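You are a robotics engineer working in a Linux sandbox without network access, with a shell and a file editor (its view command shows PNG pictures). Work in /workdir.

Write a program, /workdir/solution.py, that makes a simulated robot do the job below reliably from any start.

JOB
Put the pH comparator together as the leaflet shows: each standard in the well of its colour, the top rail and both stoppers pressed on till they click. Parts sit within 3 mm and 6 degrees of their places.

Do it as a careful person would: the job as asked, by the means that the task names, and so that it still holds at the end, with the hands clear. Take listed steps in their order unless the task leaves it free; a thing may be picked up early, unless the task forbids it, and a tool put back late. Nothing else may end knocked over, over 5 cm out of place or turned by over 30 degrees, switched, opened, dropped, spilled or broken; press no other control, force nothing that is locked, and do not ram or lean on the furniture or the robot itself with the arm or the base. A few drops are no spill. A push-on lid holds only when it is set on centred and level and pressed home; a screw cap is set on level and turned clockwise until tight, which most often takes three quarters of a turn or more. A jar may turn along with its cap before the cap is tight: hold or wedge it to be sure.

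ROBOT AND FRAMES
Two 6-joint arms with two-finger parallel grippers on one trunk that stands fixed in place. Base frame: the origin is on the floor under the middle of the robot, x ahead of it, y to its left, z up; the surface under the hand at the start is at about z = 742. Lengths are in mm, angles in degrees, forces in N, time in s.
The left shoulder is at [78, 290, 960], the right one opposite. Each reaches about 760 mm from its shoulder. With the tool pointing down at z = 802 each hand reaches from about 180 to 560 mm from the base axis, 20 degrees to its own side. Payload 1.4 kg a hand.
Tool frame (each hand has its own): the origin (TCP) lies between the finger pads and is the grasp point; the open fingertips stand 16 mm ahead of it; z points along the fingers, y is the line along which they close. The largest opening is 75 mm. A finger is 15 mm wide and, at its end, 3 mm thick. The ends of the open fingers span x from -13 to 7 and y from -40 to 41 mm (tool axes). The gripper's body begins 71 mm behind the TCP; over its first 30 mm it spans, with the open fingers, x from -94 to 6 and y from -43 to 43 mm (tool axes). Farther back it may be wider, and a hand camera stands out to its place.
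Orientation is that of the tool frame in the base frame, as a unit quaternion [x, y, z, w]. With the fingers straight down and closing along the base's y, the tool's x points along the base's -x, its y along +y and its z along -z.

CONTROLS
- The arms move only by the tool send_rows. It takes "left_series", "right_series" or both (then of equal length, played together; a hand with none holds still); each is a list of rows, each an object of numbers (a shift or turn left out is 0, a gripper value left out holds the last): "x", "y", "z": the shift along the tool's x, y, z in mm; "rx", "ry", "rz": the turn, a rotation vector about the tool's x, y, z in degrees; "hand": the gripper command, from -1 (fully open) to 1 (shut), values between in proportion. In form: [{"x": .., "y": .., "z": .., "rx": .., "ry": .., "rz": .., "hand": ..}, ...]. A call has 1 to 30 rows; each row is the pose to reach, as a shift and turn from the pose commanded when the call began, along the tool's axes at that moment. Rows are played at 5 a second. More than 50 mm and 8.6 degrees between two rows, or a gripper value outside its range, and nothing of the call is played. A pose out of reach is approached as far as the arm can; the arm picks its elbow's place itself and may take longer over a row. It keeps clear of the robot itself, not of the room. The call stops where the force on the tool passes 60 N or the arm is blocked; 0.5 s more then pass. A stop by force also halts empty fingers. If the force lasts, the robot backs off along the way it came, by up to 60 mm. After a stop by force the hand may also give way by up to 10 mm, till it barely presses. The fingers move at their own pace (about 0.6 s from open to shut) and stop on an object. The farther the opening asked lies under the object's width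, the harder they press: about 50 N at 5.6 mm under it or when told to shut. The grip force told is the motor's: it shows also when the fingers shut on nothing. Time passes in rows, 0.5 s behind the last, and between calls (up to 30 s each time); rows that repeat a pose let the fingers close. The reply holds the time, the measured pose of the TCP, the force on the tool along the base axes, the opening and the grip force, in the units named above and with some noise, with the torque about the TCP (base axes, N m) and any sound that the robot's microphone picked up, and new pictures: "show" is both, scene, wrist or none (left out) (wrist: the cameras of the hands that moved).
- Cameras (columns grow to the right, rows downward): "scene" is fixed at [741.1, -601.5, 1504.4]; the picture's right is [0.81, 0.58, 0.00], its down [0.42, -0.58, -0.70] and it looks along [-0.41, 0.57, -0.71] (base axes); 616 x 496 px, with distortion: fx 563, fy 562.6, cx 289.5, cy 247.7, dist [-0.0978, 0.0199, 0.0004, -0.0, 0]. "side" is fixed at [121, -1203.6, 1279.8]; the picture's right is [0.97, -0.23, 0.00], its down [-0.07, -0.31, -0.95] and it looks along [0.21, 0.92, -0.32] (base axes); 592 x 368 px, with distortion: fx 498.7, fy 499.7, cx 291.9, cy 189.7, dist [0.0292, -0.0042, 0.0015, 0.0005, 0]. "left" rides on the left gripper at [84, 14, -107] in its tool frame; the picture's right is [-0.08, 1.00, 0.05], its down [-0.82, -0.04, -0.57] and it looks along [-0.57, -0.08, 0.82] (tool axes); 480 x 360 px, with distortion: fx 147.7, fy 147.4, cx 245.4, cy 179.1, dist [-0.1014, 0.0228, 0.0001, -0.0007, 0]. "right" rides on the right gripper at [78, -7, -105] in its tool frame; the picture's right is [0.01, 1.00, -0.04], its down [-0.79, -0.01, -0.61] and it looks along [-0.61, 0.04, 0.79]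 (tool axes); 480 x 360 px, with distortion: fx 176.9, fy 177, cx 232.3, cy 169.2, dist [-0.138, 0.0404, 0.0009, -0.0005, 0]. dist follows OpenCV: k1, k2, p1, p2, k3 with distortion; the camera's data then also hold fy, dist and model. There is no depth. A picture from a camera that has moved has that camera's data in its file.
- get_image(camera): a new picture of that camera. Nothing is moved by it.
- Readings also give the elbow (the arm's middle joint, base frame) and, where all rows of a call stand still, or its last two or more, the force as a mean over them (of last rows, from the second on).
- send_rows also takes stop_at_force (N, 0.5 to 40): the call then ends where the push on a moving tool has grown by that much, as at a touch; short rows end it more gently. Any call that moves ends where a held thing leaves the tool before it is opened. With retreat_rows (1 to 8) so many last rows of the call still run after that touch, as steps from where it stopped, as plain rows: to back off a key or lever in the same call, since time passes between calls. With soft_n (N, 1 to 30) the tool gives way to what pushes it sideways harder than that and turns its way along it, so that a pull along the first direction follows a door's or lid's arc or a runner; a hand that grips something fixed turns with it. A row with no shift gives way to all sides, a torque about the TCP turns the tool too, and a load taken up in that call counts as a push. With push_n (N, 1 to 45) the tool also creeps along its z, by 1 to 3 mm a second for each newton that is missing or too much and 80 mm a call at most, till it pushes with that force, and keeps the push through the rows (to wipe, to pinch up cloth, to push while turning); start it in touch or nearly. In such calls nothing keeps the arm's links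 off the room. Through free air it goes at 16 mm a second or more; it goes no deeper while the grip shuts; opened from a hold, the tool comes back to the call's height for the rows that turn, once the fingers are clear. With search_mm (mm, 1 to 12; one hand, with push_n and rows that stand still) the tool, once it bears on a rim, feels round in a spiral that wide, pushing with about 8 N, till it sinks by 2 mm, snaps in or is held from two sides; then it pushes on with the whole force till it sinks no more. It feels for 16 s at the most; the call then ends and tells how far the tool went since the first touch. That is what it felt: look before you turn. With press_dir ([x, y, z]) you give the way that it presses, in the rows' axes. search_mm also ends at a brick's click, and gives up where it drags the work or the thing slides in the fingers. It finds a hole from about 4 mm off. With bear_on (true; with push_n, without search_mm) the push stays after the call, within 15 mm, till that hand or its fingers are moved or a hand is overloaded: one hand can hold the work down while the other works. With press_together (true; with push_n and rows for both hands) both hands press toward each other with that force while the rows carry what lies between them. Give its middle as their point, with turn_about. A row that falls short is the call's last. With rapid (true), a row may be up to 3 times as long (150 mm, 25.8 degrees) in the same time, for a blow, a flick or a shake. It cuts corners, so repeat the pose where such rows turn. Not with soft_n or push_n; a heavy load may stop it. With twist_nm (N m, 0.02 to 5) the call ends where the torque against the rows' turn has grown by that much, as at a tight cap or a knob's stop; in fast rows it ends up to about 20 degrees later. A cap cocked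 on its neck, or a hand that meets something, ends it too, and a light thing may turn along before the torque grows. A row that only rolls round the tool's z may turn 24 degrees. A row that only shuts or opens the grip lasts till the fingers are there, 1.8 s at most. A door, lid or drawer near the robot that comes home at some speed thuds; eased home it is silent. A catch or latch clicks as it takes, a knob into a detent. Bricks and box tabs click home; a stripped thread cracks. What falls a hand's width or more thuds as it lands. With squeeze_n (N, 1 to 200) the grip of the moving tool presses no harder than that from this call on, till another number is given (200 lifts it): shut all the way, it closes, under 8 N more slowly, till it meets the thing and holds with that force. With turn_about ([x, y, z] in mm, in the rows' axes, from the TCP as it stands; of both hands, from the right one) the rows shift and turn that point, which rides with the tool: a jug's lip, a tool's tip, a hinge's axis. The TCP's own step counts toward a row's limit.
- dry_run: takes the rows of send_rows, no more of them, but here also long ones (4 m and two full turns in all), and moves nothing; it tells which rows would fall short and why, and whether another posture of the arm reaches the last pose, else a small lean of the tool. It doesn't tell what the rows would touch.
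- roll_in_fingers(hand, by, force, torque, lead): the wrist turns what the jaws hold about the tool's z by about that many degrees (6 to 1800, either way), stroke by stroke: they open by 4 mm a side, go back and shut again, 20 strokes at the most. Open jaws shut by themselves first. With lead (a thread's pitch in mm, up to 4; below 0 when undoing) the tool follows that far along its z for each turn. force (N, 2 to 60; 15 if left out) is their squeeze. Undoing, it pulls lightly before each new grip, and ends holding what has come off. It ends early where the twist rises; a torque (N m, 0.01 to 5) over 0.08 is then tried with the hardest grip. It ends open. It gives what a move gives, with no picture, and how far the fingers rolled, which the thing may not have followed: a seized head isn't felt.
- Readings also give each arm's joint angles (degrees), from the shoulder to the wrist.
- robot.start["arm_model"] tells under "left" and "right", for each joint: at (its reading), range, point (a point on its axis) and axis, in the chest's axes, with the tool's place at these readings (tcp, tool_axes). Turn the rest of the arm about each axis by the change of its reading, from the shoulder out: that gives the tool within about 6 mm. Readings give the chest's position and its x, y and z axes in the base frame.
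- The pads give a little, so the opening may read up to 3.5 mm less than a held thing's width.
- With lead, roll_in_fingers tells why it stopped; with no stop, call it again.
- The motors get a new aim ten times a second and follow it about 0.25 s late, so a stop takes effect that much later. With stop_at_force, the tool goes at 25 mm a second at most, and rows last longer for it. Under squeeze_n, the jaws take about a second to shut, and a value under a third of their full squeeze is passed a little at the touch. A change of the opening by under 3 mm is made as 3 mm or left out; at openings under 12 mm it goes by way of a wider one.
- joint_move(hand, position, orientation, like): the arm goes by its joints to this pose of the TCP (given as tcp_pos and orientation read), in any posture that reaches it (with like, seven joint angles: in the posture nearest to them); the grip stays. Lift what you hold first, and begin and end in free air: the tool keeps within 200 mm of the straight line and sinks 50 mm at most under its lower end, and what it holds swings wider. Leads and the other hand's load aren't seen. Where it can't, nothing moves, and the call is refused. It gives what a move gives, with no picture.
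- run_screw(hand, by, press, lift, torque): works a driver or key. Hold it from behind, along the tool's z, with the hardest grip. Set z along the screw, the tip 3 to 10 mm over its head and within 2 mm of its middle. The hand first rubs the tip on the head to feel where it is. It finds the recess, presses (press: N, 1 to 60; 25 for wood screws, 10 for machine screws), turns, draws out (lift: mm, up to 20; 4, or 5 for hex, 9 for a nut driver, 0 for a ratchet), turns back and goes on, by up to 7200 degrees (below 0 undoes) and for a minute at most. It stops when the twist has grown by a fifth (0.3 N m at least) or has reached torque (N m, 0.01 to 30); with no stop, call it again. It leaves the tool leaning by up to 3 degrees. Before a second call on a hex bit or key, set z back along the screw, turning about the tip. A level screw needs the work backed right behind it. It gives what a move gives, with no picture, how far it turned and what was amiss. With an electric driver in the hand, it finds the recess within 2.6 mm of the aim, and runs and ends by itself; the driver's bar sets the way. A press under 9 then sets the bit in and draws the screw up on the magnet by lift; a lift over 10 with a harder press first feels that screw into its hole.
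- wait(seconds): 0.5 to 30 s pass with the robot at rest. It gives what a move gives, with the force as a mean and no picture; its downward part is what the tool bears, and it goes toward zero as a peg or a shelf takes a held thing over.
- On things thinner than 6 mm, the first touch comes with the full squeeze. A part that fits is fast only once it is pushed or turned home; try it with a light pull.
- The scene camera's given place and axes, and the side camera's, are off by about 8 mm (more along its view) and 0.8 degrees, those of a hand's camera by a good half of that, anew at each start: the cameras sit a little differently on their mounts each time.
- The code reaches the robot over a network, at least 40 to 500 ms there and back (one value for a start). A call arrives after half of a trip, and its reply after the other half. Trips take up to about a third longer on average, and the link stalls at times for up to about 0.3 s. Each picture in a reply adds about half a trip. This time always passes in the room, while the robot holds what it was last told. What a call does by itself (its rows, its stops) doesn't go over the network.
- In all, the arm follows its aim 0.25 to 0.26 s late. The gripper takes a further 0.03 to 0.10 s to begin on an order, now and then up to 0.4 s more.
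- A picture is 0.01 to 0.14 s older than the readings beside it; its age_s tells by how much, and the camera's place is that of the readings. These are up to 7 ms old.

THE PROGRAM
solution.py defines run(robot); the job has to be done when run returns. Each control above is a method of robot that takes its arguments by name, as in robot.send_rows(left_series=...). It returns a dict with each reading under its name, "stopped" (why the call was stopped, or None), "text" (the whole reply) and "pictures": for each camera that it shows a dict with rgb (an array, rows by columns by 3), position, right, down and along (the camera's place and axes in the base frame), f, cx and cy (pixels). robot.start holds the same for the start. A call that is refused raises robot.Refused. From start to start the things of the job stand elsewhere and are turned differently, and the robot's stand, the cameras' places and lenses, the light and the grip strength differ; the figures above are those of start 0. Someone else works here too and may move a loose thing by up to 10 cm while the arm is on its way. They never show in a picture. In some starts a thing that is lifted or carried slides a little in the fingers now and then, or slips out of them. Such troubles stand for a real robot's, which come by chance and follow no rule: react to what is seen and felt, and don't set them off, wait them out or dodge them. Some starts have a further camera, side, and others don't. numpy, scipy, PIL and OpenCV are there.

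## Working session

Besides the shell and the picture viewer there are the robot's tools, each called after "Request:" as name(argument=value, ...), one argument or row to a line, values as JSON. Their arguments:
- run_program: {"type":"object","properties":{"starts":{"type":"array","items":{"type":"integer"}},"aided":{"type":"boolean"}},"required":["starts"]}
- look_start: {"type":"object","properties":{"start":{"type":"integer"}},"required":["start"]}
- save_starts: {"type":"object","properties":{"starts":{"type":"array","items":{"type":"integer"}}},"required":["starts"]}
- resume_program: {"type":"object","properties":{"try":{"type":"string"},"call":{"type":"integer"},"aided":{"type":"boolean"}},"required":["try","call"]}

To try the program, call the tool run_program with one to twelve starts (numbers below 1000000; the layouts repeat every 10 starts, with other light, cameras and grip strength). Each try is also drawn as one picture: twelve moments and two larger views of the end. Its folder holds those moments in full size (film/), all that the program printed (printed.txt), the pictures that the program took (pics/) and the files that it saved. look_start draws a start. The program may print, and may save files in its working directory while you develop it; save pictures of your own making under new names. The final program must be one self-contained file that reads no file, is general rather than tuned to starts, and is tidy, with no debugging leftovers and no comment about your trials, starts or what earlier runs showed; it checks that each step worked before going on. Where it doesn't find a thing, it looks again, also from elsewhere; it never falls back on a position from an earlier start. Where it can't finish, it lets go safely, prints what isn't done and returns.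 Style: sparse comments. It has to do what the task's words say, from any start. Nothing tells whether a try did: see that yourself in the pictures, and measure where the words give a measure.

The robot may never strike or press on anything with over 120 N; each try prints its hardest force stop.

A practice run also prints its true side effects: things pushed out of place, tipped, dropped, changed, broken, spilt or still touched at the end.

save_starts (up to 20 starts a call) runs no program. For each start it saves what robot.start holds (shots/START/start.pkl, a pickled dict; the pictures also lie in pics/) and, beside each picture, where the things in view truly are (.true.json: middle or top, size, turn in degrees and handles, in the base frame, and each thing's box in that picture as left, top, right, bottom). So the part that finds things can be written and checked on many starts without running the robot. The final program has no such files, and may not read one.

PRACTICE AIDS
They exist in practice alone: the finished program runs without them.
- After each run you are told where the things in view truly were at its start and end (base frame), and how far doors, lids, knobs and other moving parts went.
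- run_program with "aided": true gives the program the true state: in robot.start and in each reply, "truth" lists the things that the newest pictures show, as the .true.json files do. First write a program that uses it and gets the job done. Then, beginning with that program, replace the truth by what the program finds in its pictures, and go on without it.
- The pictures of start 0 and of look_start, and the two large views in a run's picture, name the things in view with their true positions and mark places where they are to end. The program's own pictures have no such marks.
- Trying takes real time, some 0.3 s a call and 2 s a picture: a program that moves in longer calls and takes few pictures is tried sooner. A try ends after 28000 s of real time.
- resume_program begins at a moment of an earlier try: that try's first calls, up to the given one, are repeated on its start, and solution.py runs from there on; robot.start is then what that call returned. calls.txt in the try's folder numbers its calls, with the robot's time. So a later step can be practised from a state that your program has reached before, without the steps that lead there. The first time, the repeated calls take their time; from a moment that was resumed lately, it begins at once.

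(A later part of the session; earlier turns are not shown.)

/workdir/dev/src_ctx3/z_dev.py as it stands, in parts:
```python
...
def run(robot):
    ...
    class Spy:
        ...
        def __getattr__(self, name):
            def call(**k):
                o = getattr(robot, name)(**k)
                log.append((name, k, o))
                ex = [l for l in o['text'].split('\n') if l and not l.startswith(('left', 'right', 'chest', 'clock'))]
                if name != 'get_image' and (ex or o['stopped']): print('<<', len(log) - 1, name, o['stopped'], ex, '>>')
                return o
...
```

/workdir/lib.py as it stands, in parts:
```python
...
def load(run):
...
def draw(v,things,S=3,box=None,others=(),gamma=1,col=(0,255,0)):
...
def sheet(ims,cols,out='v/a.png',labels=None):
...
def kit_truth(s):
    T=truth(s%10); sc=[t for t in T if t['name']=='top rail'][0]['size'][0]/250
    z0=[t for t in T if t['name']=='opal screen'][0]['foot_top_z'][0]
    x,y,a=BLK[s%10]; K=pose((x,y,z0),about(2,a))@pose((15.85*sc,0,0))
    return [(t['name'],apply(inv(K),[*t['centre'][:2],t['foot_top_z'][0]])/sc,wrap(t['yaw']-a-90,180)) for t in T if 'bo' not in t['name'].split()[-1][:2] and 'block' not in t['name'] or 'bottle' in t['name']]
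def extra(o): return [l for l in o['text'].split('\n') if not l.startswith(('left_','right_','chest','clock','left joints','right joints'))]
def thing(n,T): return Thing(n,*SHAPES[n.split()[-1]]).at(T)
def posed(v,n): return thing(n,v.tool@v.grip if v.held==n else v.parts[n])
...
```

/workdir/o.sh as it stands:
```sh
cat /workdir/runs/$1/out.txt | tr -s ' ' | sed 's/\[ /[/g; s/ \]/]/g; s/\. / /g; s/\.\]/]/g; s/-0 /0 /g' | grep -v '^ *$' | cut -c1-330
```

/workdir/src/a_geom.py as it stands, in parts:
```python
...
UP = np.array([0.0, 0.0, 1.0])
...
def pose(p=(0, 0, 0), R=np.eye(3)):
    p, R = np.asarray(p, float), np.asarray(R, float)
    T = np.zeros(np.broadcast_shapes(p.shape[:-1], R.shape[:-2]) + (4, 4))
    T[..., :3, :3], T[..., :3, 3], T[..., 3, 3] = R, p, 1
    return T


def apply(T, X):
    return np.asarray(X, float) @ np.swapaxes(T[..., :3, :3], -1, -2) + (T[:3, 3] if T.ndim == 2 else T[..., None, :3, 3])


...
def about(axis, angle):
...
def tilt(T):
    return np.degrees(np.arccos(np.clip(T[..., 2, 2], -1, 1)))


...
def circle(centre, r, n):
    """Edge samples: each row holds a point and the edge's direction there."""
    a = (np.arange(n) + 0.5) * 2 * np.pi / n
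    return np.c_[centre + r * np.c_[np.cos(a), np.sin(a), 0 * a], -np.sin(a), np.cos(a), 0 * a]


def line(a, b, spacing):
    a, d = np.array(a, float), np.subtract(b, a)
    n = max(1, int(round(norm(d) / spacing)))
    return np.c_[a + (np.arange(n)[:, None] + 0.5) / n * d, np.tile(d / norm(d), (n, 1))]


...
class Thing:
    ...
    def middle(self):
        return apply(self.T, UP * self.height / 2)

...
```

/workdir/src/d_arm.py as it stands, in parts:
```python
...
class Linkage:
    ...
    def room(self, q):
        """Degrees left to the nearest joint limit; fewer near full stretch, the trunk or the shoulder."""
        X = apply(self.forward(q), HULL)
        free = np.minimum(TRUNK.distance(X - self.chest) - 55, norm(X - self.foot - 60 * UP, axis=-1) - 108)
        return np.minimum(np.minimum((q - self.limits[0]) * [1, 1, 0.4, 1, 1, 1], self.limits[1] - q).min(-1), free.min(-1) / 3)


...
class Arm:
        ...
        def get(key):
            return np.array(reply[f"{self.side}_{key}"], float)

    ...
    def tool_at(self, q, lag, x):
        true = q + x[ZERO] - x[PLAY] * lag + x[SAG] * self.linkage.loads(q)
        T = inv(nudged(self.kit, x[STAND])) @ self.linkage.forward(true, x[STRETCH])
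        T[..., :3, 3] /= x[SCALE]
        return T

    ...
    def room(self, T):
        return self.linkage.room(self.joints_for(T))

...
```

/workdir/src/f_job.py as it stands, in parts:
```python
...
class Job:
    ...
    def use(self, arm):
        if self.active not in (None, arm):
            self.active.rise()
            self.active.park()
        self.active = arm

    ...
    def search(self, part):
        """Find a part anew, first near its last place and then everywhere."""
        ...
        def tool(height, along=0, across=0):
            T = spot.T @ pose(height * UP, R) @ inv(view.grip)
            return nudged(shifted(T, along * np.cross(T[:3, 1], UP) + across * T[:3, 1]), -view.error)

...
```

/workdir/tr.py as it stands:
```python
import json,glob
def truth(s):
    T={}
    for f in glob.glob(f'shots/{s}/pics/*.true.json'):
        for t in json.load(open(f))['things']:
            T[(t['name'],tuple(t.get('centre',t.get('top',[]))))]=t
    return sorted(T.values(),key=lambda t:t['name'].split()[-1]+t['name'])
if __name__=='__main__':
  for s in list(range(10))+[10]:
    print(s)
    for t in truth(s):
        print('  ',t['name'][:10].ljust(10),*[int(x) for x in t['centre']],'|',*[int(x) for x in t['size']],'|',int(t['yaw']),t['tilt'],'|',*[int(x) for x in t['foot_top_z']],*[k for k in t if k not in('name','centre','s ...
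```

```bash
cd /workdir; sh o.sh 019_start6 | sed -n '/^top rail/,/Traceback/p' | cut -c1-220; echo; sh o.sh 019_start8 | sed -n '1,/Traceback/p' | cut -c1-260; echo;  sh o.sh 019_start9 | sed -n '1,/Traceback/p' | cut -c1-220
```

```text
top rail left 8 9 0.5 check [-0.1 -0.1 0.1] 0.47 0.7 0.9 gap 18.7 off [0.6 -0.5 0.2 -0.1 0.2 0.1]
 lean 0 << 414 send_rows stopped in row 5 (left hand): the held thing left the tool; the commanded pose is now the measured one ['stopped in row 5 (left hand): the held thing left the tool; the commanded pose is now the 
!! the top rail slipped out
top rail right 1 9 13.9 4.3 3.2 2.1 check [0.2 0 0.2] 0.69 0.68 2.0 0.8 gap 18.8 off [0.4 0.1 -1.2 0.2 -0.1 0.1]
 lean 0 19.7 6.4 5.4 6.6 5.3 5.4 7.5 3.8 3.9 
 in hand [0 0.4 -0.3 -0.1 0.3 0.2] 0.54 0.53 
 in hand [0 0.4 -0.1 -0.1 0.1 0.2] 0.67 0.6 3.6 3.0 3.9 3.2 3.9 2.9 3.1 3.5 2.7 at [0.5 -0.3 7.6 -0.3 -0.3 8.8] then [-1.9 3.1 9 -0.2 3.1 8.7] 9 [6.8 2.8 0.6] 
 in hand [-0.1 0.4 -0.3 -0.1 0.3 0.4] 0.63 0.63 4.7 4.1 4.5 4.3 3.8 4.3 4.1 4.4 4.8 at [-2.4 0.7 5.1 -2.2 0.7 7] then [-3.8 4.2 7.1 -2.2 4.2 8.1] 9 [3.5 1 -0.5] 
 in hand [0 0.5 0.2 0 -0.3 0.6] 0.59 0.69 3.9 5.6 2.6 3.3 3.0 4.7 1.7 2.9 2.3 at [-0.5 2 10.2 0.3 2 9.8] then [-2.3 7.8 12.7 0.7 7.8 10.2] 9 [6 3.1 1.6] 
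 in hand [0 0.6 0.3 0.1 -0.2 0.6] 0.53 0.58 lean 0 19.9 9.0 5.1 4.5 4.7 7.6 2.5 
 in hand [0.1 0.3 0.5 0.1 -0.5 0.6] 0.66 0.58 
 in hand [0 0.1 0.1 0 -0.1 0.6] 0.75 0.5 3.5 3.6 3.1 2.6 2.7 3.8 3.3 3.7 3.6 at [-2.8 0.5 6.7 -3.3 0.5 7.4] then [-4.7 3.9 8.5 -3 3.9 8.9] 9 [3.9 2.8 -1.5] 
 in hand [0 0.5 0.2 0 -0.2 0.5] 0.64 0.48 1.7 1.4 1.9 2.0 2.1 1.4 2.8 2.4 2.0 at [-1.2 -1.3 9.3 -0.4 -1.3 9.8] then [-3.2 2.4 8.1 -0.7 2.4 8.3] 9 [3.8 1.6 8.2] 
 in hand [-0.1 -1.6 -0.6 0 0.8 0.6] 0.52 0.47 4.2 3.3 5.5 5.2 4.8 3.5 2.9 6.1 5.1 at [-1.8 0.7 4.9 -0.9 0.8 8.3] then [-3.3 4.5 6.1 -0.3 4.5 7.5] 9 [6.2 2 -0.3] 
 in hand [0 0.4 0.2 0 -0.2 0.5] 0.5 0.66 6.4 1.4 1.1 1.7 1.1 at [-0.9 0.6 11.3 -0.7 0.6 11.6] then [-3.5 3.7 13.7 -0.9 3.7 13.2] 9 [4.9 1.5 0.5] 
 in hand [0 0.6 0.4 0.1 -0.3 0.5] 0.46 0.63 0.7 at [1.5 1.6 11.7 1.8 1.6 11.7] then [-0.4 4.6 13.6 1.8 4.6 13] 9 [5.9 1.4 3.3] 
 in hand [0 0.6 0.2 0 -0.1 0.3] 0.45 0.63 1.5 1.0 0.6 at [-2.7 1.6 12.2 -1.8 1.6 11.5] then [-4.7 4.6 11.8 -2.3 4.6 10.7] 9 [1.2 0 9] 
 in hand [0 0.5 0.3 0 -0.4 0.6] 0.66 0.67 2.1 1.1 2.0 2.1 2.7 1.5 2.1 1.8 2.5 at [-1.4 -3.5 10 -2.1 -3.5 10.5] then [-3.3 0 9.9 -2.4 0 10.3] 9 [3.5 1.3 9.3] lean 6 19.5 6.5 4.5 3.9 2.8 2.4 
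 in hand [0.1 0.2 0.6 0.1 -0.6 0.6] 0.47 0.69 
 in hand [0 0.3 0.6 0.1 -0.4 0.6] 0.54 0.65 1.3 1.7 0.6 at [0.5 0.3 11.5 0.3 0.3 12.8] then [-1.6 4.5 9.4 -1 4.5 9.2] 9 [0.9 -1.1 3] 
 in hand [-0.3 -0.5 -2.6 0 2.2 0.5] 0.69 0.66 SLID 3.6 3.2 5.9 2.7 3.4 1.1 at [-0.3 0.8 13.2 -0.1 0.8 13] then [-0.4 3.8 12.3 0 3.8 10.7] 9 [-1.1 -2.5 2.5] 
 in hand [0 0.4 -0.1 0 -0.1 0] 0.5 0.6 2.2 2.3 2.4 2.2 2.1 2.7 2.4 2.2 2.4 at [0.3 0 8.5 0.3 0 9.9] then [-1.7 4 8.7 -0.6 4 9.5] 9 [-1 -1.6 0.9] 
 in hand [-0.5 0.2 -1.6 0 3.2 0.5] 0.67 0.61 SLID 1.6 0.7 at [-0.6 0.7 12.2 -1 0.7 10.7] then [-1.6 4 11.5 -2.1 4 8.7] 9 [4.3 0.6 6.1] 
 in hand [-0.1 -0.3 -0.4 -0.1 0.5 -0.1] 0.63 0.62 2.0 4.8 1.6 1.3 3.0 1.8 1.3 at [-0.7 -1.1 10.1 -0.1 -1.1 11.1] then [-2.7 2.5 8.9 -1.7 2.5 9.8] 9 [0.1 -0.6 2.9] 
 in hand [-0.4 0 -0.9 0 2 0.2] 0.69 0.57 SLID 3.0 3.6 2.9 4.4 3.2 2.5 1.7 1.3 at [-0.9 2 12.2 -0.1 2 13.2] then [-1.8 4.2 8.5 -1.4 4.2 10] 9 [-0.4 -1.9 1.9] 
 in hand [-0.6 -0.6 -2 -0.1 2.1 0] 0.68 0.66 SLID 1.6 2.4 2.5 1.2 0.6 at [-0.4 -0.3 11.5 -0.2 -0.3 12.7] then [-1.3 2.4 9.5 -1.2 2.4 11.1] 9 [1.4 -0.6 3.4] 
 in hand [-0.4 -0.8 -3.1 -0.2 -0.9 -0.3] 0.73 0.71 SLID 5.8 6.3 5.9 6.6 6.6 6.7 7.0 6.0 6.3 at [5.2 2.6 21 4.4 2.6 19.8] then [3.4 5.5 21.1 4.2 5.5 19.3] 9 [-0.5 0.8 15.5] 
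 in hand [-0.1 0.2 -0.2 0 0.2 -0] 0.45 0.69 6.4 7.2 at [-0.3 4.2 22.2 0.3 4.3 20.1] then [-2.3 7.6 21.9 -0.2 7.6 19.6] 9 [0.1 0.6 16.5] 
 in hand [0 0.3 0 0 0 -0] 0.57 0.72 << 662 send_rows None ['heard: snap'] >>
1.1 2.0 1.5 1.4 1.9 1.6 1.5 1.6 1.6 at [-1.6 -2.9 12.1 -1.2 -2.9 12.3] then [-3.5 0.4 12.3 -1.5 0.4 12.4] 9 [4.1 1.6 13.9] 
 in hand [0 1.1 0.1 0 0.2 0.6] 0.72 0.64 1.8 2.5 1.4 2.6 3.2 3.8 2.8 2.4 2.2 at [-1.7 4 11 -2.1 4 10.9] then [-3.2 7.1 10.7 -2.9 7.1 10.2] 9 [2.7 0.6 8.6] lean 27 8.2 5.6 7.7 6.3 6.6 8.0 8.5 9.3 8.6 
 in hand [-0.3 -0.2 -2.7 0 -0.1 -0.1] 0.55 0 Traceback (most recent call last):

opal screen right 15 5 1.1 check [-0.1 -0.1 -0.1] 0.8 0.59 2.3 1.1 gap 3.1 off [0.9 0.7 0 0 0 0]
 lean 0 5.2 1.5 
 in hand [0.3 -0.5 0 0.2 0.1 0.3] 0.7 0.69 
 in hand [0.3 -0.1 0 0.1 0.2 0] 0.77 0.7 1.4 1.5 0.6 at [0.3 -0.7 20.3 0.2 -0.7 20.3] then [0.6 -0.9 12.2 0.4 -0.9 12.2] 18 [-0.4 0.2 0.9] 
 seated [0.6 -1.1 0.4 0.4 -1.1 0.3] [-0.5 0 2] block [-0.6 0.1 0.1]
 lifts [-1.1 -0.6] [-0.1 -0.5 -0.8 0.1 0 -0] 0.52 0.76
purple standard right 39 9 2.3 2.3 1.6 check [-0.1 -0.1 -0] 0.6 0.67 3.0 2.4 1.6 2.5 2.5 1.7 gap 12.9 off [2.6 0 -0.4 -0.1 0.4 -0.1]
 lean 0 2.5 0.6 
 in hand [-0.6 -0.1 -0.1 -0.1 -0.4 0.1] 0.59 0.53 
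 in hand [-0.5 -0.1 -0.1 -0.1 -0.3 0.1] 0.55 0.71 0.6 at [0.1 -0.1 20.7] then [-0.2 -0.1 13.3] 18 [-0.3 1.1 1.5] 
 seated [0 0.2 0] [-1.7 0.5 3.6] block [-0.5 0.2 0.1]
 lifts [0 -0] [0 -0.1 0 0 0 -0] 0.59 0.73
blue standard left 33 6 1.9 check [0.5 -0.2 0] 0.57 0.63 2.1 0.4 gap 12.9 off [0.7 -0.2 0 -0.2 0 0.1]
 lean 0 2.7 2.7 3.2 7.8 3.2 3.7 1.9 
 in hand [-0.1 0 0.3 0.1 -0.5 -0.1] 0.59 0.73 
 in hand [0 0 0.3 0.1 -0.4 -0.1] 0.59 0.72 3.0 2.1 1.3 2.9 3.4 0.4 at [-0.2 -0.2 21] then [3.1 -4.3 18.9] 18 [1 -1.6 3.3] 
 in hand [-0.1 0 0.3 0.1 -0.4 -0.1] 0.51 0.67 1.6 1.0 0.8 at [-1.7 -0.4 20.9] then [-1.1 -1.6 17.2] 18 [-0.1 0 2.5] 
 in hand [0 0 0.3 0.2 -0.4 -0.1] 0.58 0.71 1.5 2.1 0.3 at [-0.4 1.3 21.9] then [0.3 0 18.4] 18 [-0.2 -0.6 4.4] 
 in hand [0 0 0.3 0.1 -0.4 -0.1] 0.58 0.71 0.6 at [-1.1 -0.9 20.7] then [-1.2 -0.8 13] 18 [-1.5 0 1.5] 
 seated [-1.2 -1.2 0.2] [-0.8 -0.3 2.9] block [0 0.2 0.1]
 lifts [-0.3 -0.3] [0 -0.2 -0.3 0 0 0] 0.57 0.71
teal standard left 33 6 1.6 check [-0.3 0.6 -0] 0.58 0.58 1.8 0.9 gap 13.2 off [-0.1 0.4 -1 -0.3 0.1 0.3]
 lean 0 2.6 4.8 0.6 
 in hand [3.6 0.2 4.3 0 -9.3 0] 0.63 0.76 SLID << 218 send_rows stopped in row 11 (left hand): the force on the tool passed its limit at 60 N (the readings are from after the stop); the commanded pose is now the measured one ['stops so far: 1, the hardest at 6
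 in hand [-0.1 0.1 -0.1 0.2 0 -0.1] 0.37 0.74 << 220 send_rows None ['stops so far: 1, the hardest at 60 N'] >>
<< 221 joint_move None ['stops so far: 1, the hardest at 60 N'] >>
<< 222 send_rows None ['stops so far: 1, the hardest at 60 N'] >>
 lean 0 << 224 send_rows None ['stops so far: 1, the hardest at 60 N'] >>
<< 225 send_rows None ['stops so far: 1, the hardest at 60 N'] >>
1.9 
 in hand [0 -0.3 -0.1 0 0 0] 0.49 0.69 << 227 send_rows None ['stops so far: 1, the hardest at 60 N'] >>
 in hand [0.3 -0.2 0 0.4 0.2 -0.2] 0.4 0.69 << 229 send_rows None ['stops so far: 1, the hardest at 60 N'] >>
1.3 << 230 send_rows None ['stops so far: 1, the hardest at 60 N'] >>
1.0 << 231 send_rows None ['stops so far: 1, the hardest at 60 N'] >>
1.1 << 232 send_rows None ['stops so far: 1, the hardest at 60 N'] >>
0.5 at [-0.6 0 16.1] << 233 send_rows None ['stops so far: 1, the hardest at 60 N'] >>
then [-0.8 -0.2 8.3] 12 [0 0.3 1.5] << 234 send_rows None ['stops so far: 1, the hardest at 60 N'] >>
 seated [-0.5 -0.6 7.7] [0 -0.4 8.4] block [0.1 0.1 -0]
<< 235 send_rows None ['stops so far: 1, the hardest at 60 N'] >>
<< 236 send_rows None ['stops so far: 1, the hardest at 60 N'] >>
teal standard right 21 4 << 237 joint_move None ['stops so far: 1, the hardest at 60 N'] >>
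<< 238 send_rows None ['stops so far: 1, the hardest at 60 N'] >>
<< 239 send_rows None ['stops so far: 1, the hardest at 60 N'] >>
8.0 << 240 send_rows None ['stops so far: 1, the hardest at 60 N'] >>
2.0 check [1.6 1.2 -0] 0.25 0.68 << 242 send_rows None ['stops so far: 1, the hardest at 60 N'] >>
<< 243 send_rows None ['stops so far: 1, the hardest at 60 N'] >>
3.3 << 244 send_rows None ['stops so far: 1, the hardest at 60 N'] >>
3.3 << 245 send_rows None ['stops so far: 1, the hardest at 60 N'] >>
2.8 << 246 send_rows None ['stops so far: 1, the hardest at 60 N'] >>
1.5 << 247 send_rows None ['stops so far: 1, the hardest at 60 N'] >>
<< 248 send_rows None ['stops so far: 1, the hardest at 60 N'] >>
!! the teal standard wasn't between the fingers
<< 249 send_rows None ['stops so far: 1, the hardest at 60 N'] >>
<< 250 send_rows None ['stops so far: 1, the hardest at 60 N'] >>
<< 252 send_rows None ['stops so far: 1, the hardest at 60 N'] >>
<< 254 send_rows None ['stops so far: 1, the hardest at 60 N'] >>
<< 255 send_rows None ['stops so far: 1, the hardest at 60 N'] >>
<< 257 send_rows None ['stops so far: 1, the hardest at 60 N'] >>
<< 258 send_rows None ['stops so far: 1, the hardest at 60 N'] >>
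<< 260 send_rows None ['stops so far: 1, the hardest at 60 N'] >>
<< 261 send_rows None ['stops so far: 1, the hardest at 60 N'] >>
<< 263 send_rows None ['stops so far: 1, the hardest at 60 N'] >>
<< 264 send_rows None ['stops so far: 1, the hardest at 60 N'] >>
<< 265 send_rows None ['stops so far: 1, the hardest at 60 N'] >>
<< 267 send_rows None ['stops so far: 1, the hardest at 60 N'] >>
<< 269 send_rows None ['stops so far: 1, the hardest at 60 N'] >>
<< 271 send_rows None ['stops so far: 1, the hardest at 60 N'] >>
<< 273 send_rows None ['stops so far: 1, the hardest at 60 N'] >>
<< 275 send_rows None ['stops so far: 1, the hardest at 60 N'] >>
<< 277 send_rows None ['stops so far: 1, the hardest at 60 N'] >>
<< 279 send_rows None ['stops so far: 1, the hardest at 60 N'] >>
<< 281 send_rows None ['stops so far: 1, the hardest at 60 N'] >>
<< 283 send_rows None ['stops so far: 1, the hardest at 60 N'] >>
<< 285 send_rows None ['stops so far: 1, the hardest at 60 N'] >>
<< 287 send_rows None ['stops so far: 1, the hardest at 60 N'] >>
<< 288 send_rows None ['stops so far: 1, the hardest at 60 N'] >>
<< 290 send_rows None ['stops so far: 1, the hardest at 60 N'] >>
<< 291 send_rows None ['stops so far: 1, the hardest at 60 N'] >>
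<< 293 send_rows None ['stops so far: 1, the hardest at 60 N'] >>
<< 294 send_rows None ['stops so far: 1, the hardest at 60 N'] >>
<< 296 send_rows None ['stops so far: 1, the hardest at 60 N'] >>
<< 298 joint_move None ['stops so far: 1, the hardest at 60 N'] >>
<< 299 send_rows None ['stops so far: 1, the hardest at 60 N'] >>
<< 301 send_rows None ['stops so far: 1, the hardest at 60 N'] >>
<< 303 send_rows None ['stops so far: 1, the hardest at 60 N'] >>
<< 305 send_rows None ['stops so far: 1, the hardest at 60 N'] >>
<< 307 send_rows None ['stops so far: 1, the hardest at 60 N'] >>
<< 309 send_rows None ['stops so far: 1, the hardest at 60 N'] >>
Traceback (most recent call last):

opal screen right 21 14 1.6 check [-0.1 0 -0] 0.43 0.67 0.8 gap 3.6 off [-0.2 -0.5 0.7 0.2 -0.3 -0.1]
 lean 9 3.7 1.6 
 in hand [-0.2 -0.6 1.7 -0.6 5.6 0.2] 0.67 0.72 SLID 
 in hand [0.2 0 -0.1 0 -0.1 0.1] 0.69 0.71 2.3 1.9 1.4 1.3 3.7 2.9 2.3 1.6 1.5 at [0.9 -0.1 22 1.4 -0.1 20.5] then [1 -0.2 21.6 1.7 -0.1 20] 18 [1.4 1 8.3] 
 in hand [2.2 0.8 3.7 0.9 -0.8 -0.1] 0.76 0.71 SLID 3.3 1.3 1.8 2.7 1.7 1.5 1.7 2.6 2.3 at [-1.9 -1.3 19.7 -2.1 -1.3 19.4] then [0.6 0.7 17.7 0.9 0.7 15.3] 18 [1.4 0.9 0.7] 
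 seated [0.6 0.7 17.7 0.9 0.7 15.3] [1.4 0.9 0.7] block [0.2 -0.1 0]
 lifts [14.2 13.3] [-0.3 0.2 13.8 -0.2 0 -0] 0.64 0.56
1.8 1.2 [0.4 1 1.8] [10 -49.6 62.1] False
 [-6.1 -0.7 5] [6.6 -50 57.2] False
 lifts [14.5 13.7] [-0.1 -0.1 14.1 -0.2 0 0] 0.64 0.59
0.8 [-1.1 0.2 1] [10.6 -48.8 61.5] False
 [2.9 0 6.1] [8.5 -49 58.2] False
 lifts [14.5 13.6] [-0.3 0.1 14.1 -0.3 0 -0] 0.64 0.56
1.9 2.2 1.6 1.2 [-0.4 0 0.7] [6.9 -50.8 59.5] False
 [-2.9 -0.5 3.8] [6 -50.9 57.7] False
 lifts [14 13.2] [-0.2 0.1 13.6 -0.3 0 0] 0.65 0.57
1.9 2.0 1.8 4.0 1.6 [-1.4 0.4 1.2] [10.4 -50.6 62.3] False
 [-2.3 0.8 3.7] [7.6 -51.1 58.4] False
 lifts [14.6 13.8] [-0.2 0.2 14.2 -0.2 0 -0] 0.62 0.58
1.1 [0.5 0.9 1.5] [11.2 -50.2 61.3] False
 [-1.2 -0.4 5.1] [10.5 -50.3 59.1] False
 lifts [14.2 13.6] [-0.2 0 13.9 -0.2 0 -0] 0.67 0.59
1.2 2.4 1.5 1.4 [0 0.2 3.9] [9.1 -50.9 59.6] False
 [-3.2 -0.2 5.2] [8.8 -51 58.3] False
!! the opal screen doesn't sit right
!! the opal screen is out of reach
!! the opal screen is out of reach
!! the opal screen is out of reach
!! the opal screen is out of reach
!! the opal screen is out of reach
!! the opal screen is out of reach
!! the opal screen is out of reach
Traceback (most recent call last):
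```

```bash
cd /workdir && export OMP_NUM_THREADS=1 OPENBLAS_NUM_THREADS=1 && sed -i "s/'chest', 'clock'))\]/'chest', 'clock', 'stops so far', 'stopped'))]/; s/name, o\['stopped'\], ex, '>>')/name, (o['stopped'] or '')[:75], *ex, '>>')/" src/z_dev.py && cat >> lib.py <<'E'
def kit_frame(L):
    T=L['log'][0][2]['truth']; b=[t for t in T if 'block' in t['name']][0]
    sc=[t for t in T if t['name']=='top rail'][0]['size'][0]/250
    return pose((*b['centre'][:2],b['foot_top_z'][0]),about(2,b['yaw']+90))@pose((15.85*sc,0,0)),sc
def true_at(L,i,word):
    K,sc=kit_frame(L)
    return [((apply(inv(K),t['centre'])/sc).round(),t['yaw'],t['tilt']) for t in L['log'][i][2].get('truth') or [] if word in t['name']]
E
cat > t.py <<'E'
from lib import *
ims=[];lab=[]
for run,n,w in (('019_start8','teal standard','teal'),('019_start9','opal screen','screen')):
    L,V,arms=load('runs/'+run)
    ks=[k for k,v in enumerate(V) if v.held==n]
    for k in ks+[ks[-1]+1]:
        v=V[k]; p=posed(v,n)
        print(v.i,'model',p.middle.round(),round(tilt(p.T)),'true',true_at(L,v.i,w),'tool',v.tool[:3,3].round(),v.gap)
        if k in ks[:2] or k==ks[-1]+1: ims.append(draw(v,[p],2,(140,40,350,240))); lab.append(v.i)
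sheet(ims,3,labels=lab)
L,V,arms=load('runs/019_start6'); print([(i,true_at(L,i,'rail')) for i in range(405,422) if true_at(L,i,'rail')][:3]); print(L['log'][414][2]['text'])
print([(m['i'],m['tool'][:3,3].round()) for m in L['moves'] if 411<m['i']<416])
E
python3 t.py
```

```text
217 model [  0. -29. 102.] 0 true [(array([  3., -29., 100.]), 91.0, 0)] tool [ -4. -29. 124.] 12.9
219 model [ -8. -21.  52.] 2 true [(array([ -8., -21.,  55.]), 91.0, 11)] tool [-10. -22.  80.] 12.9
223 model [ 17.  49. 126.] 21 true [(array([ 17.,  49., 129.]), 111.0, 12)] tool [  5.  45. 151.] 12.9
226 model [-42.  15. 103.] 0 true [(array([-42.,  16., 106.]), 51.0, 10)] tool [-44.  17. 131.] 12.9
228 model [-40.  15.  64.] 0 true [(array([-40.,  16.,  68.]), 51.0, 9)] tool [-42.  17.  92.] 12.9
241 model [-40.  15.  36.] 0 true [(array([-116.,  -35.,    7.]), 13.0, 90)] tool [-43.  12.  93.] 30.0
112 model [10. -1. 99.] 9 true [(array([11.,  0., 95.]), -99.0, 9)] tool [  8.  -5. 119.] 3.4
114 model [11.  1. 66.] 9 true [(array([11.,  2., 64.]), -98.0, 11)] tool [ 7. -4. 87.] 3.4
126 model [11. -1. 64.] 9 true [(array([11., -1., 61.]), -99.0, 9)] tool [ 7. -6. 85.] 3.4
142 model [16. -0. 36.] 0 true [(array([16., -1., 36.]), -99.0, 0)] tool [ -1. -42. 138.] 74.6
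[(405, [(array([-151.,   11.,   13.]), 107.0, 0)]), (406, [(array([-151.,   11.,   13.]), 107.0, 0)]), (407, [(array([-151.,   11.,   13.]), 107.0, 0)])]
clock: 1004.3
left_tcp_pos: [333.8, 24.8, 843.9]
left_orientation: [0.589, 0.805, -0.048, 0.056]
left_wrist_force: [0.9, 0.5, -1.6]
left_torque: [0.0, -0.03, 0.02]
left_finger_gap: 0.0
left_grip_force: 36.8
left_joint angles: [46.1, 32.7, 0.0, 92.9, 47.1, 85.7, -26.1]
left_elbow: [173.0, 182.8, 1182.0]
right_tcp_pos: [253.2, -474.0, 967.6]
right_orientation: [0.348, 0.938, -0.006, 0.001]
right_wrist_force: [1.1, -1.6, -0.2]
right_torque: [-0.06, 0.0, 0.0]
right_finger_gap: 20.4
right_grip_force: 0.1
right_joint angles: [-41.5, 6.7, 0.0, 100.3, 72.7, 90.5, -0.8]
right_elbow: [98.0, -333.9, 1222.2]
left joints allow a turn about the tool's z of: [90.0, -150.0]
chest position: [0.0, -0.1, 960.0]
chest axes: [[1.0, 0.0, 0.0], [0.0, 1.0, 0.0], [0.0, 0.0, 1.0]]
stopped in row 5 (left hand): the held thing left the tool; the commanded pose is now the measured one
[(413, array([-157.,   46.,   53.])), (415, array([-158.,   49.,  111.]))]
```

View /workdir/v/a.png

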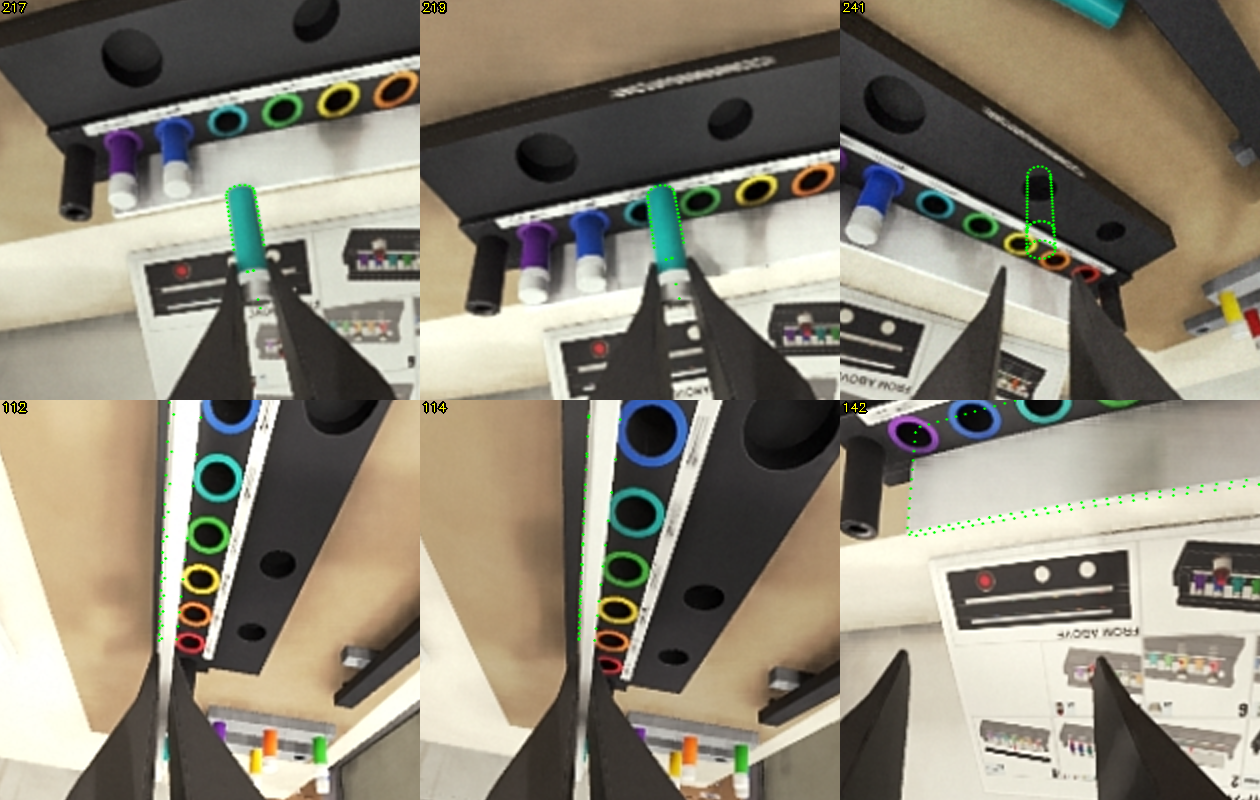

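```bash
cd /workdir && export OMP_NUM_THREADS=1 OPENBLAS_NUM_THREADS=1 && cat > t.py <<'E'
from lib import *
for run in ('018_start4','018_start5','019_start6','019_start7','019_start8','019_start9'):
    L,V,arms=load('runs/'+run); K,sc=kit_frame(L); print(run,end=' ')
    for k,v in enumerate(V):
        if not v.held: continue
        if not V[k-1].held: g0=v.grip; print('|',v.held[:3],v.held.split()[1][:3],end=' '); n=0
        n+=1
        if n>2: continue
        p=thing(v.held,v.tool@g0)
        c=[(apply(inv(K),t['centre'])/sc,t['tilt']) for t in L['log'][v.i][2]['truth'] if p.kind in t['name']]
        if not c: continue
        x,t=min(c,key=lambda c:norm(c[0]-p.middle))
        d=(x-p.middle)@v.tool[:3,:3]
        if n==2 or norm(d)>2: print(*d.round().astype(int),'t%d'%abs(t-tilt(p.T)),end='; ')
    print()
E
python3 t.py; sh o.sh 019_start7 | grep -c "at \["; sh o.sh 019_start7 | grep "SLID\|!!\|<<" | cut -c1-150;  sh o.sh 019_start6 | sed -n '1,/^top rail/p' | grep -c "at \["
```

```text
018_start4 | opa scr -1 0 0 t0; | pur sta 0 0 0 t0; | blu sta 0 0 1 t0; | tea sta 0 0 0 t0; | gre sta 0 1 0 t0; | yel sta 0 0 0 t0; | ora sta 0 0 1 t0; 
018_start5 | opa scr 0 0 1 t0; | pur sta 0 0 1 t0; | blu sta 0 1 1 t0; | tea sta -1 0 1 t0; | gre sta -1 0 1 t0; | yel sta -1 0 1 t0; | ora sta -1 0 1 t0; | red sta -1 0 2 t0; 0 0 1 t0; 
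019_start6 | opa scr 3 0 1 t2; 2 -1 1 t2; | pur sta -1 1 1 t0; | blu sta -1 1 1 t0; -2 1 1 t0; | tea sta -1 1 1 t0; | gre sta -1 0 1 t0; | yel sta -1 1 1 t0; | ora sta 0 0 1 t0; | red sta 0 0 0 t0; | top rai 0 0 0 t0; 
019_start7 | opa scr 0 1 0 t0; | pur sta 0 -1 -1 t0; | blu sta 1 0 -1 t0; | tea sta 1 0 -2 t0; | gre sta 0 0 0 t0; | yel sta 0 -1 -1 t0; | ora sta 0 -1 0 t0; | red sta 0 0 0 t0; | top rai 0 -1 -1 t0; | mid cel 0 0 1 t0; | out cel 0 0 1 t0; | mid sto 0 -1 1 t0; | out sto 0 -1 1 t0; | ind bot 0 -1 1 t0; 
019_start8 | opa scr 1 0 1 t0; | pur sta -1 0 1 t0; | blu sta 0 0 1 t0; | tea sta -1 0 3 t0; -1 0 2 t0; 
019_start9 | opa scr 1 1 5 t0; 1 0 4 t0; 
20
1.0 << 332 send_rows None ['heard: snap'] >>
<< 410 send_rows None ['heard: snap'] >>
<< 441 send_rows None ['heard: snap'] >>
27
```

```bash
cd /workdir && export OMP_NUM_THREADS=1 OPENBLAS_NUM_THREADS=1 && sh o.sh 019_start6 | head -8 | cut -c1-170; cat > t.py <<'E'
from lib import *
ims=[];lab=[]
for run,n,box,S in (('019_start8','blue standard',(225,120,305,215),5),('019_start8','teal standard',(225,120,305,215),5),('019_start9','opal screen',(180,0,270,240),2),('019_start6','opal screen',(200,0,290,240),2)):
    L,V,arms=load('runs/'+run)
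    v=[v for v in V if v.held==n][0]
    ims.append(draw(v,[posed(v,n)],S,box)); lab.append(run+n)
    print([ (t['centre'],t['size'],t['foot_top_z'],t['tilt']) for t in L['log'][v.i][2]['truth'] if t['name']==n], kit_frame(L)[0][2,3], apply(posed(v,n).T,posed(v,n).feet)[:,2]*kit_frame(L)[1])
sheet(ims[:2]+[np.hstack(ims[2:])],3,labels=lab)
E
python3 t.py
```

```text
opal screen left 39 8 2.2 0.6 check [-0.4 0.1 -0.1] 0.77 0.72 3.7 0.8 gap 3.1 off [0.9 0.2 0.8 -0.1 0.2 -0.1]
 lean 0 2.3 1.6 
 in hand [0.3 0.4 0 -0.2 -0.1 0.2] 0.64 0.68 
 in hand [0.5 0.4 0.1 -0.2 -0.3 0.1] 0.71 0.64 1.2 3.4 1.8 1.4 0.8 at [0.8 0.6 20.7 0.1 0.6 20.7] then [0.5 0.2 15.2 -0.5 0.2 15.9] 18 [0.1 -1.5 3.4] 
 in hand [0.3 0.7 0.2 -0.4 -0.2 -0.2] 0.64 0.64 3.1 4.3 2.0 3.2 3.2 3.0 3.0 2.5 3.1 at [0.1 -0.7 22.5 -0.6 -0.7 24.4] then [2 -6.6 16.4 -1 -6.4 24.4] 18 [-0.6 0.9 4.1] 
 in hand [0.4 0.4 0.2 -0.1 -0.3 0.2] 0.66 0.61 7.8 at [-0.4 6.9 19.9 1.6 7 13.3] then [-0.4 7 19.4 1.6 7.1 12.7] 18 [0.4 0.6 5.2] 
 in hand [0.1 0.2 0 -0.7 -0.1 0.6] 0.63 0.54 8.8 at [-2.1 7.8 20.2 0.4 7.9 12.9] then [-1.8 7.9 19.6 0.9 8 12.1] 18 [-0.9 -0.9 5.1] 
 in hand [0.1 0.3 0 -0.7 0 0.4] 0.64 0.64 7.1 at [-0.5 4.2 19.3 1.7 4.2 13.9] then [-0.5 4.3 19 1.7 4.4 13.5] 18 [0.8 -0.7 5.8] 
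[([477.0, -120.0, 846.0], [14.0, 14.0, 57.0], [817.0, 875.0], 1)] 742.0 [76.65 76.65]
[([479.0, -88.0, 841.0], [14.0, 14.0, 57.0], [812.0, 870.0], 0)] 742.0 [72.49 72.49]
[([614.0, -244.0, 842.0], [215.0, 4.0, 60.0], [812.0, 873.0], 9)] 741.0 [76.13 77.03]
[([518.0, 15.0, 854.0], [208.0, 4.0, 58.0], [820.0, 888.0], 3)] 752.0 [76.76 75.88]
```

View /workdir/v/a.png

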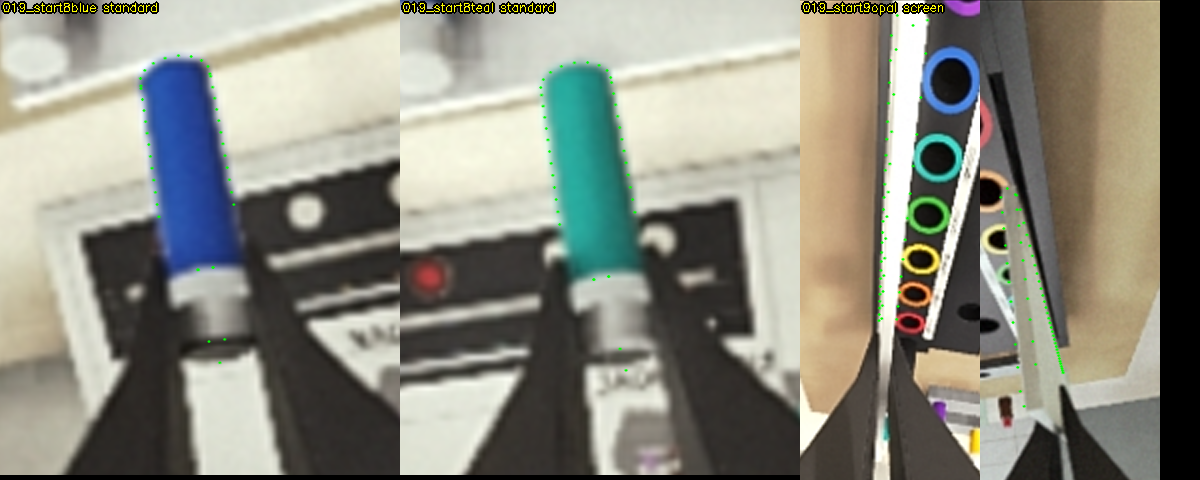

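```bash
cd /workdir && export OMP_NUM_THREADS=1 OPENBLAS_NUM_THREADS=1 && cat > bias.py <<'E'
from lib import *
import re, matplotlib; matplotlib.use('Agg'); import matplotlib.pyplot as plt
E
python3 -c "import matplotlib" 2>&1; cat > bias.py <<'E'
from lib import *
import re
ims=[];lab=[]
for run in sys.argv[1:]:
    L,V,arms=load('runs/'+run); H=[v for v in V if v.held]
    rows=[l for l in open(f'runs/{run}/out.txt') if l.startswith('  in hand')]
    pics={s:np.full((200,200,3),255,np.uint8) for s in arms}
    for im in pics.values():
        for k in range(-3,4): c=(0,0,0) if k==0 else (220,220,220); cv2.line(im,(100+30*k,0),(100+30*k,200),c); cv2.line(im,(0,100+30*k),(200,100+30*k),c)
    for v,l in zip(H,rows):
        m=re.search(r'at \[(.*?)\].*then \[(.*?)\] (\d+)',l)
        if not m or 'standard' not in v.held: continue
        at,then=(np.array(m[k].split(),float) for k in (1,2)); ok=then[2]<int(m[3])-2
        across=v.tool[:3,1]; along=np.cross(across,UP)
        cv2.circle(pics[v.side],(int(100-30*at[:2]@across[:2]),int(100-30*at[:2]@along[:2])),4,(0,160,0) if ok else (255,0,0),-1)
    for s in pics: ims.append(pics[s]); lab.append(run+s)
n=len(ims)//2
sheet(ims[::2]+ims[1::2],n,labels=lab[::2]+lab[1::2])
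E
python3 bias.py 018_start4 018_start5 019_start6 019_start7 019_start8 017_start3
```

```text
Traceback (most recent call last):
  File "<string>", line 1, in <module>
    import matplotlib
ModuleNotFoundError: No module named 'matplotlib'
```

View /workdir/v/a.png

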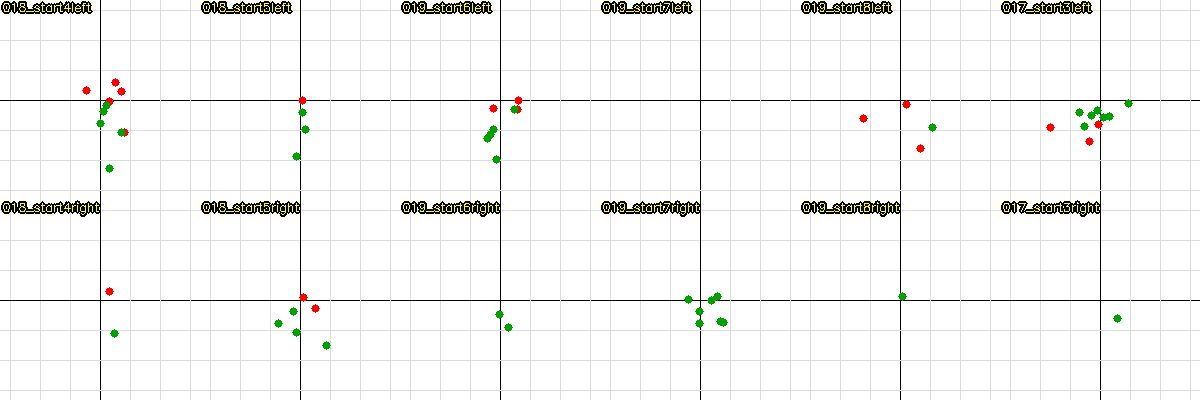

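```bash
cd /workdir && export OMP_NUM_THREADS=1 OPENBLAS_NUM_THREADS=1 && cat > t.py <<'E'
from lib import *
L,V,arms=load('runs/019_start8'); a=arms['left']; print(a.linkage.limits.round())
for m in L['moves']:
    if m['i'] in(216,218): print(m['q0'].round(1),m['cmd'][[0,len(m['cmd'])//2,-1]].round(1),m['q'].round(1),a.linkage.room(m['cmd']).round(1),m['force'],a.tool_at(m['cmd'],0,a.x)[:,:3,3].round()[[0,-1]])
print(extra(L['log'][218][2]),L['log'][218][2]['left_torque'])
for run in ('018_start4','018_start5','019_start6','019_start7','019_start8','019_start9','017_start3','017_start1'):
    L,V,arms=load('runs/'+run)
    r=[(round(np.minimum(m['cmd']-arms[m['side']].linkage.limits[0],arms[m['side']].linkage.limits[1]-m['cmd']).min(),1).item(),m['i']) for m in L['moves']]
    print(run,sorted(r)[:4])
E
python3 t.py
```

```text
[[-148.  -88.   21.  -88.    2. -118.]
 [ 173.  118.  175.   88.  178.  118.]]
[ 47.6  58.2  45.7  51.6 113.7  43.4] [[ 49.4  53.1  42.6  54.8 118.5  46.1]
 [ 47.6  58.   45.5  51.7 114.6  43.6]
 [ 47.1  58.9  46.4  50.3 113.1  42.9]] [ 47.5  57.5  46.   51.2 113.6  43.5] [ 8.7  8.7  8.7  9.5  9.7  9.9 10.1 10.2 10.2 10.2] [-1.3  1.9  0.4] [[ -6. -35. 183.]
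 [ -1. -25. 108.]]
[ 47.5  57.5  46.   51.2 113.6  43.5] [[ 47.   59.1  44.3  52.  112.6  44.6]
 [ 45.5  71.5  23.4  65.8 107.6  44.9]
 [ 45.1  77.4  12.6  72.2 106.2  45. ]] [ 45.8  73.3  22.5  67.9 107.8  44.3] [ 9.4  8.9  8.   6.8  5.3  3.4  1.1 -3.3 -3.3 -3.3 -3.3 -3.3] [ 2.5 -1.9  1. ] [[ -1. -27. 115.]
 [ -3. -24.  87.]]
['stops so far: 1, the hardest at 60 N', 'stopped in row 11 (left hand): the force on the tool passed its limit at 60 N (the readings are from after the stop); the commanded pose is now the measured one'] [0.01, 0.02, -0.02]
018_start4 [(4.0, 23), (4.2, 25), (4.4, 66), (5.2, 54)]
018_start5 [(2.9, 85), (3.4, 68), (3.5, 371), (3.6, 52)]
019_start6 [(0.8, 442), (2.7, 62), (3.0, 640), (3.1, 639)]
019_start7 [(2.3, 71), (2.6, 314), (5.1, 62), (5.2, 68)]
019_start8 [(-8.2, 218), (4.0, 85), (4.0, 296), (4.5, 77)]
019_start9 [(3.4, 34), (3.7, 225), (5.2, 73), (6.0, 37)]
017_start3 [(3.8, 37), (5.0, 120), (5.8, 67), (5.9, 64)]
017_start1 [(3.1, 24), (4.8, 68), (5.4, 93), (5.8, 8)]
```

```bash
cd /workdir && export OMP_NUM_THREADS=1 OPENBLAS_NUM_THREADS=1 && for r in 015_start2 016_start3 017_start1 017_start2 017_start3; do sh o.sh $r | grep -A2 "lean [1-9]" | grep -o "lean [0-9]*\|then.*" | tr '\n' ' '; echo; done; cat pl.py | head -30; python3 - <<'E'
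from lib import *
print([(x.round().astype(int).tolist()[:2],int(a)) for s in range(10) for n,x,a in kit_truth(s) if 'screen' in n])
print([(x.round().astype(int).tolist(),int(a)) for s in range(10) for n,x,a in kit_truth(s) if 'rail' in n])
E
```

```text
lean 8 then [0.9 5 19.5 0.7 5 15.8] 18.0 [1.5 -0.3 4.9]  lean 6 then [0.5 0.2 6.1 1.3 0.2 6.2] 8.900000000000006 [6.3 0.8 -0.5]  

lean 6 then [0.5 -0.2 18.9 1 -0.2 18.4] 18.0 [2.4 0.2 2.8]  lean 9 then [-0.2 -0.6 9.9 0.5 -0.6 10.3] 8.900000000000006 [-0.6 -0.8 -0.6]  
lean 9 then [-0.1 -0.8 18.8 0.4 -0.8 19.6] 18.0 [0.1 0.3 0.7]  lean 6 then [1 0.6 5.5 0.3 0.6 6.6] 8.900000000000006 [0.4 1.3 0.2]  
lean 27 then [0.5 0.4 19.6 0.6 0.4 18.6] 18.0 [0.2 0.8 1.8]  lean 15 then [0.1 0.9 7 0.1 0.9 8.2] 8.900000000000006 [0 0.4 1.4]  
from lib import *
def world(s):
    parts=[]
    for n,p,yaw in kit_truth(s):
        k=n.split()[-1]; t=Thing(n,*SHAPES[k]); t.T=pose(p,about(2,0 if t.round else yaw)); parts.append(t)
    return parts
def plan(arms,parts,quiet=False):
    out=[]
    todo=list(parts)
    for name,seat,mouth in STEPS:
        c=[p for p in todo if p.name==name or (p.kind in('cell','stopper') and p.kind in name)]
        if not c: continue
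        part=c[0]; todo.remove(part); spot=Spot(BLOCK,pose(seat),mouth-seat[2]); things=[RACKS,BLOCK]+[p for p in parts if p is not part]
        cost,arm,T,gap=best_carry(arms,part,[spot],things)[0]
        if arm is None: out.append(name[:4]+':--'+''.join(a.side[0] for a in arms if takings(a,part,grips(part)[0],things)[0].min()<1e9))
        elif not part.round or cost>12:
            h=inv(part.T)@T; R=landings(arm,part,spot,h[None],things)[1][0]
            out.append(f'{name[:4]}:{arm.side[0]}{cost:.0f} p{180-tilt(T):.0f}'+(f' y{h[1,3]:.0f} l{tilt(R):.0f}' if not part.round else ''))
        part.T=spot.T
    return ' | '.join(out)
if __name__=='__main__':
  for s in range(10):
    V,A=survey(s); print(s,plan(list(A.values()),world(s)))
  arms=list(A.values())
  for a in arms: a.x=GUESS.copy()
  rng=np.random.default_rng(0)
  for d,yaw,lat in [(620,0,-150),(620,0,20),(620,14,20),(620,7,20),(620,-12,-160),(620,-12,20),(450,14,20),(450,14,-150),(450,-12,20),(450,-12,-150),(450,0,0)]:
    for a in arms: a.kit=pose(R=about(2,yaw))@pose((d+16,lat,745))
    s=rng.integers(10); print(d,yaw,lat,s,plan(arms,world(s)))
[([-176, -236], 3), ([-157, -243], 0), ([-156, -245], 0), ([-152, -260], 13), ([-141, -248], -4), ([-156, -244], 0), ([-160, -232], -5), ([-157, -244], 0), ([-158, -243], 0), ([-156, -244], 0)]
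[([-140, 14, 3], -2), ([-173, 99, 0], 10), ([-147, -7, 3], 0), ([-108, 212, -8], -88), ([-155, 81, 0], 8), ([-130, 16, 3], 0), ([-150, 11, 3], 7), ([-137, 83, 0], 14), ([-138, 20, 2], 0), ([-152, 25, 3], -5)]
```

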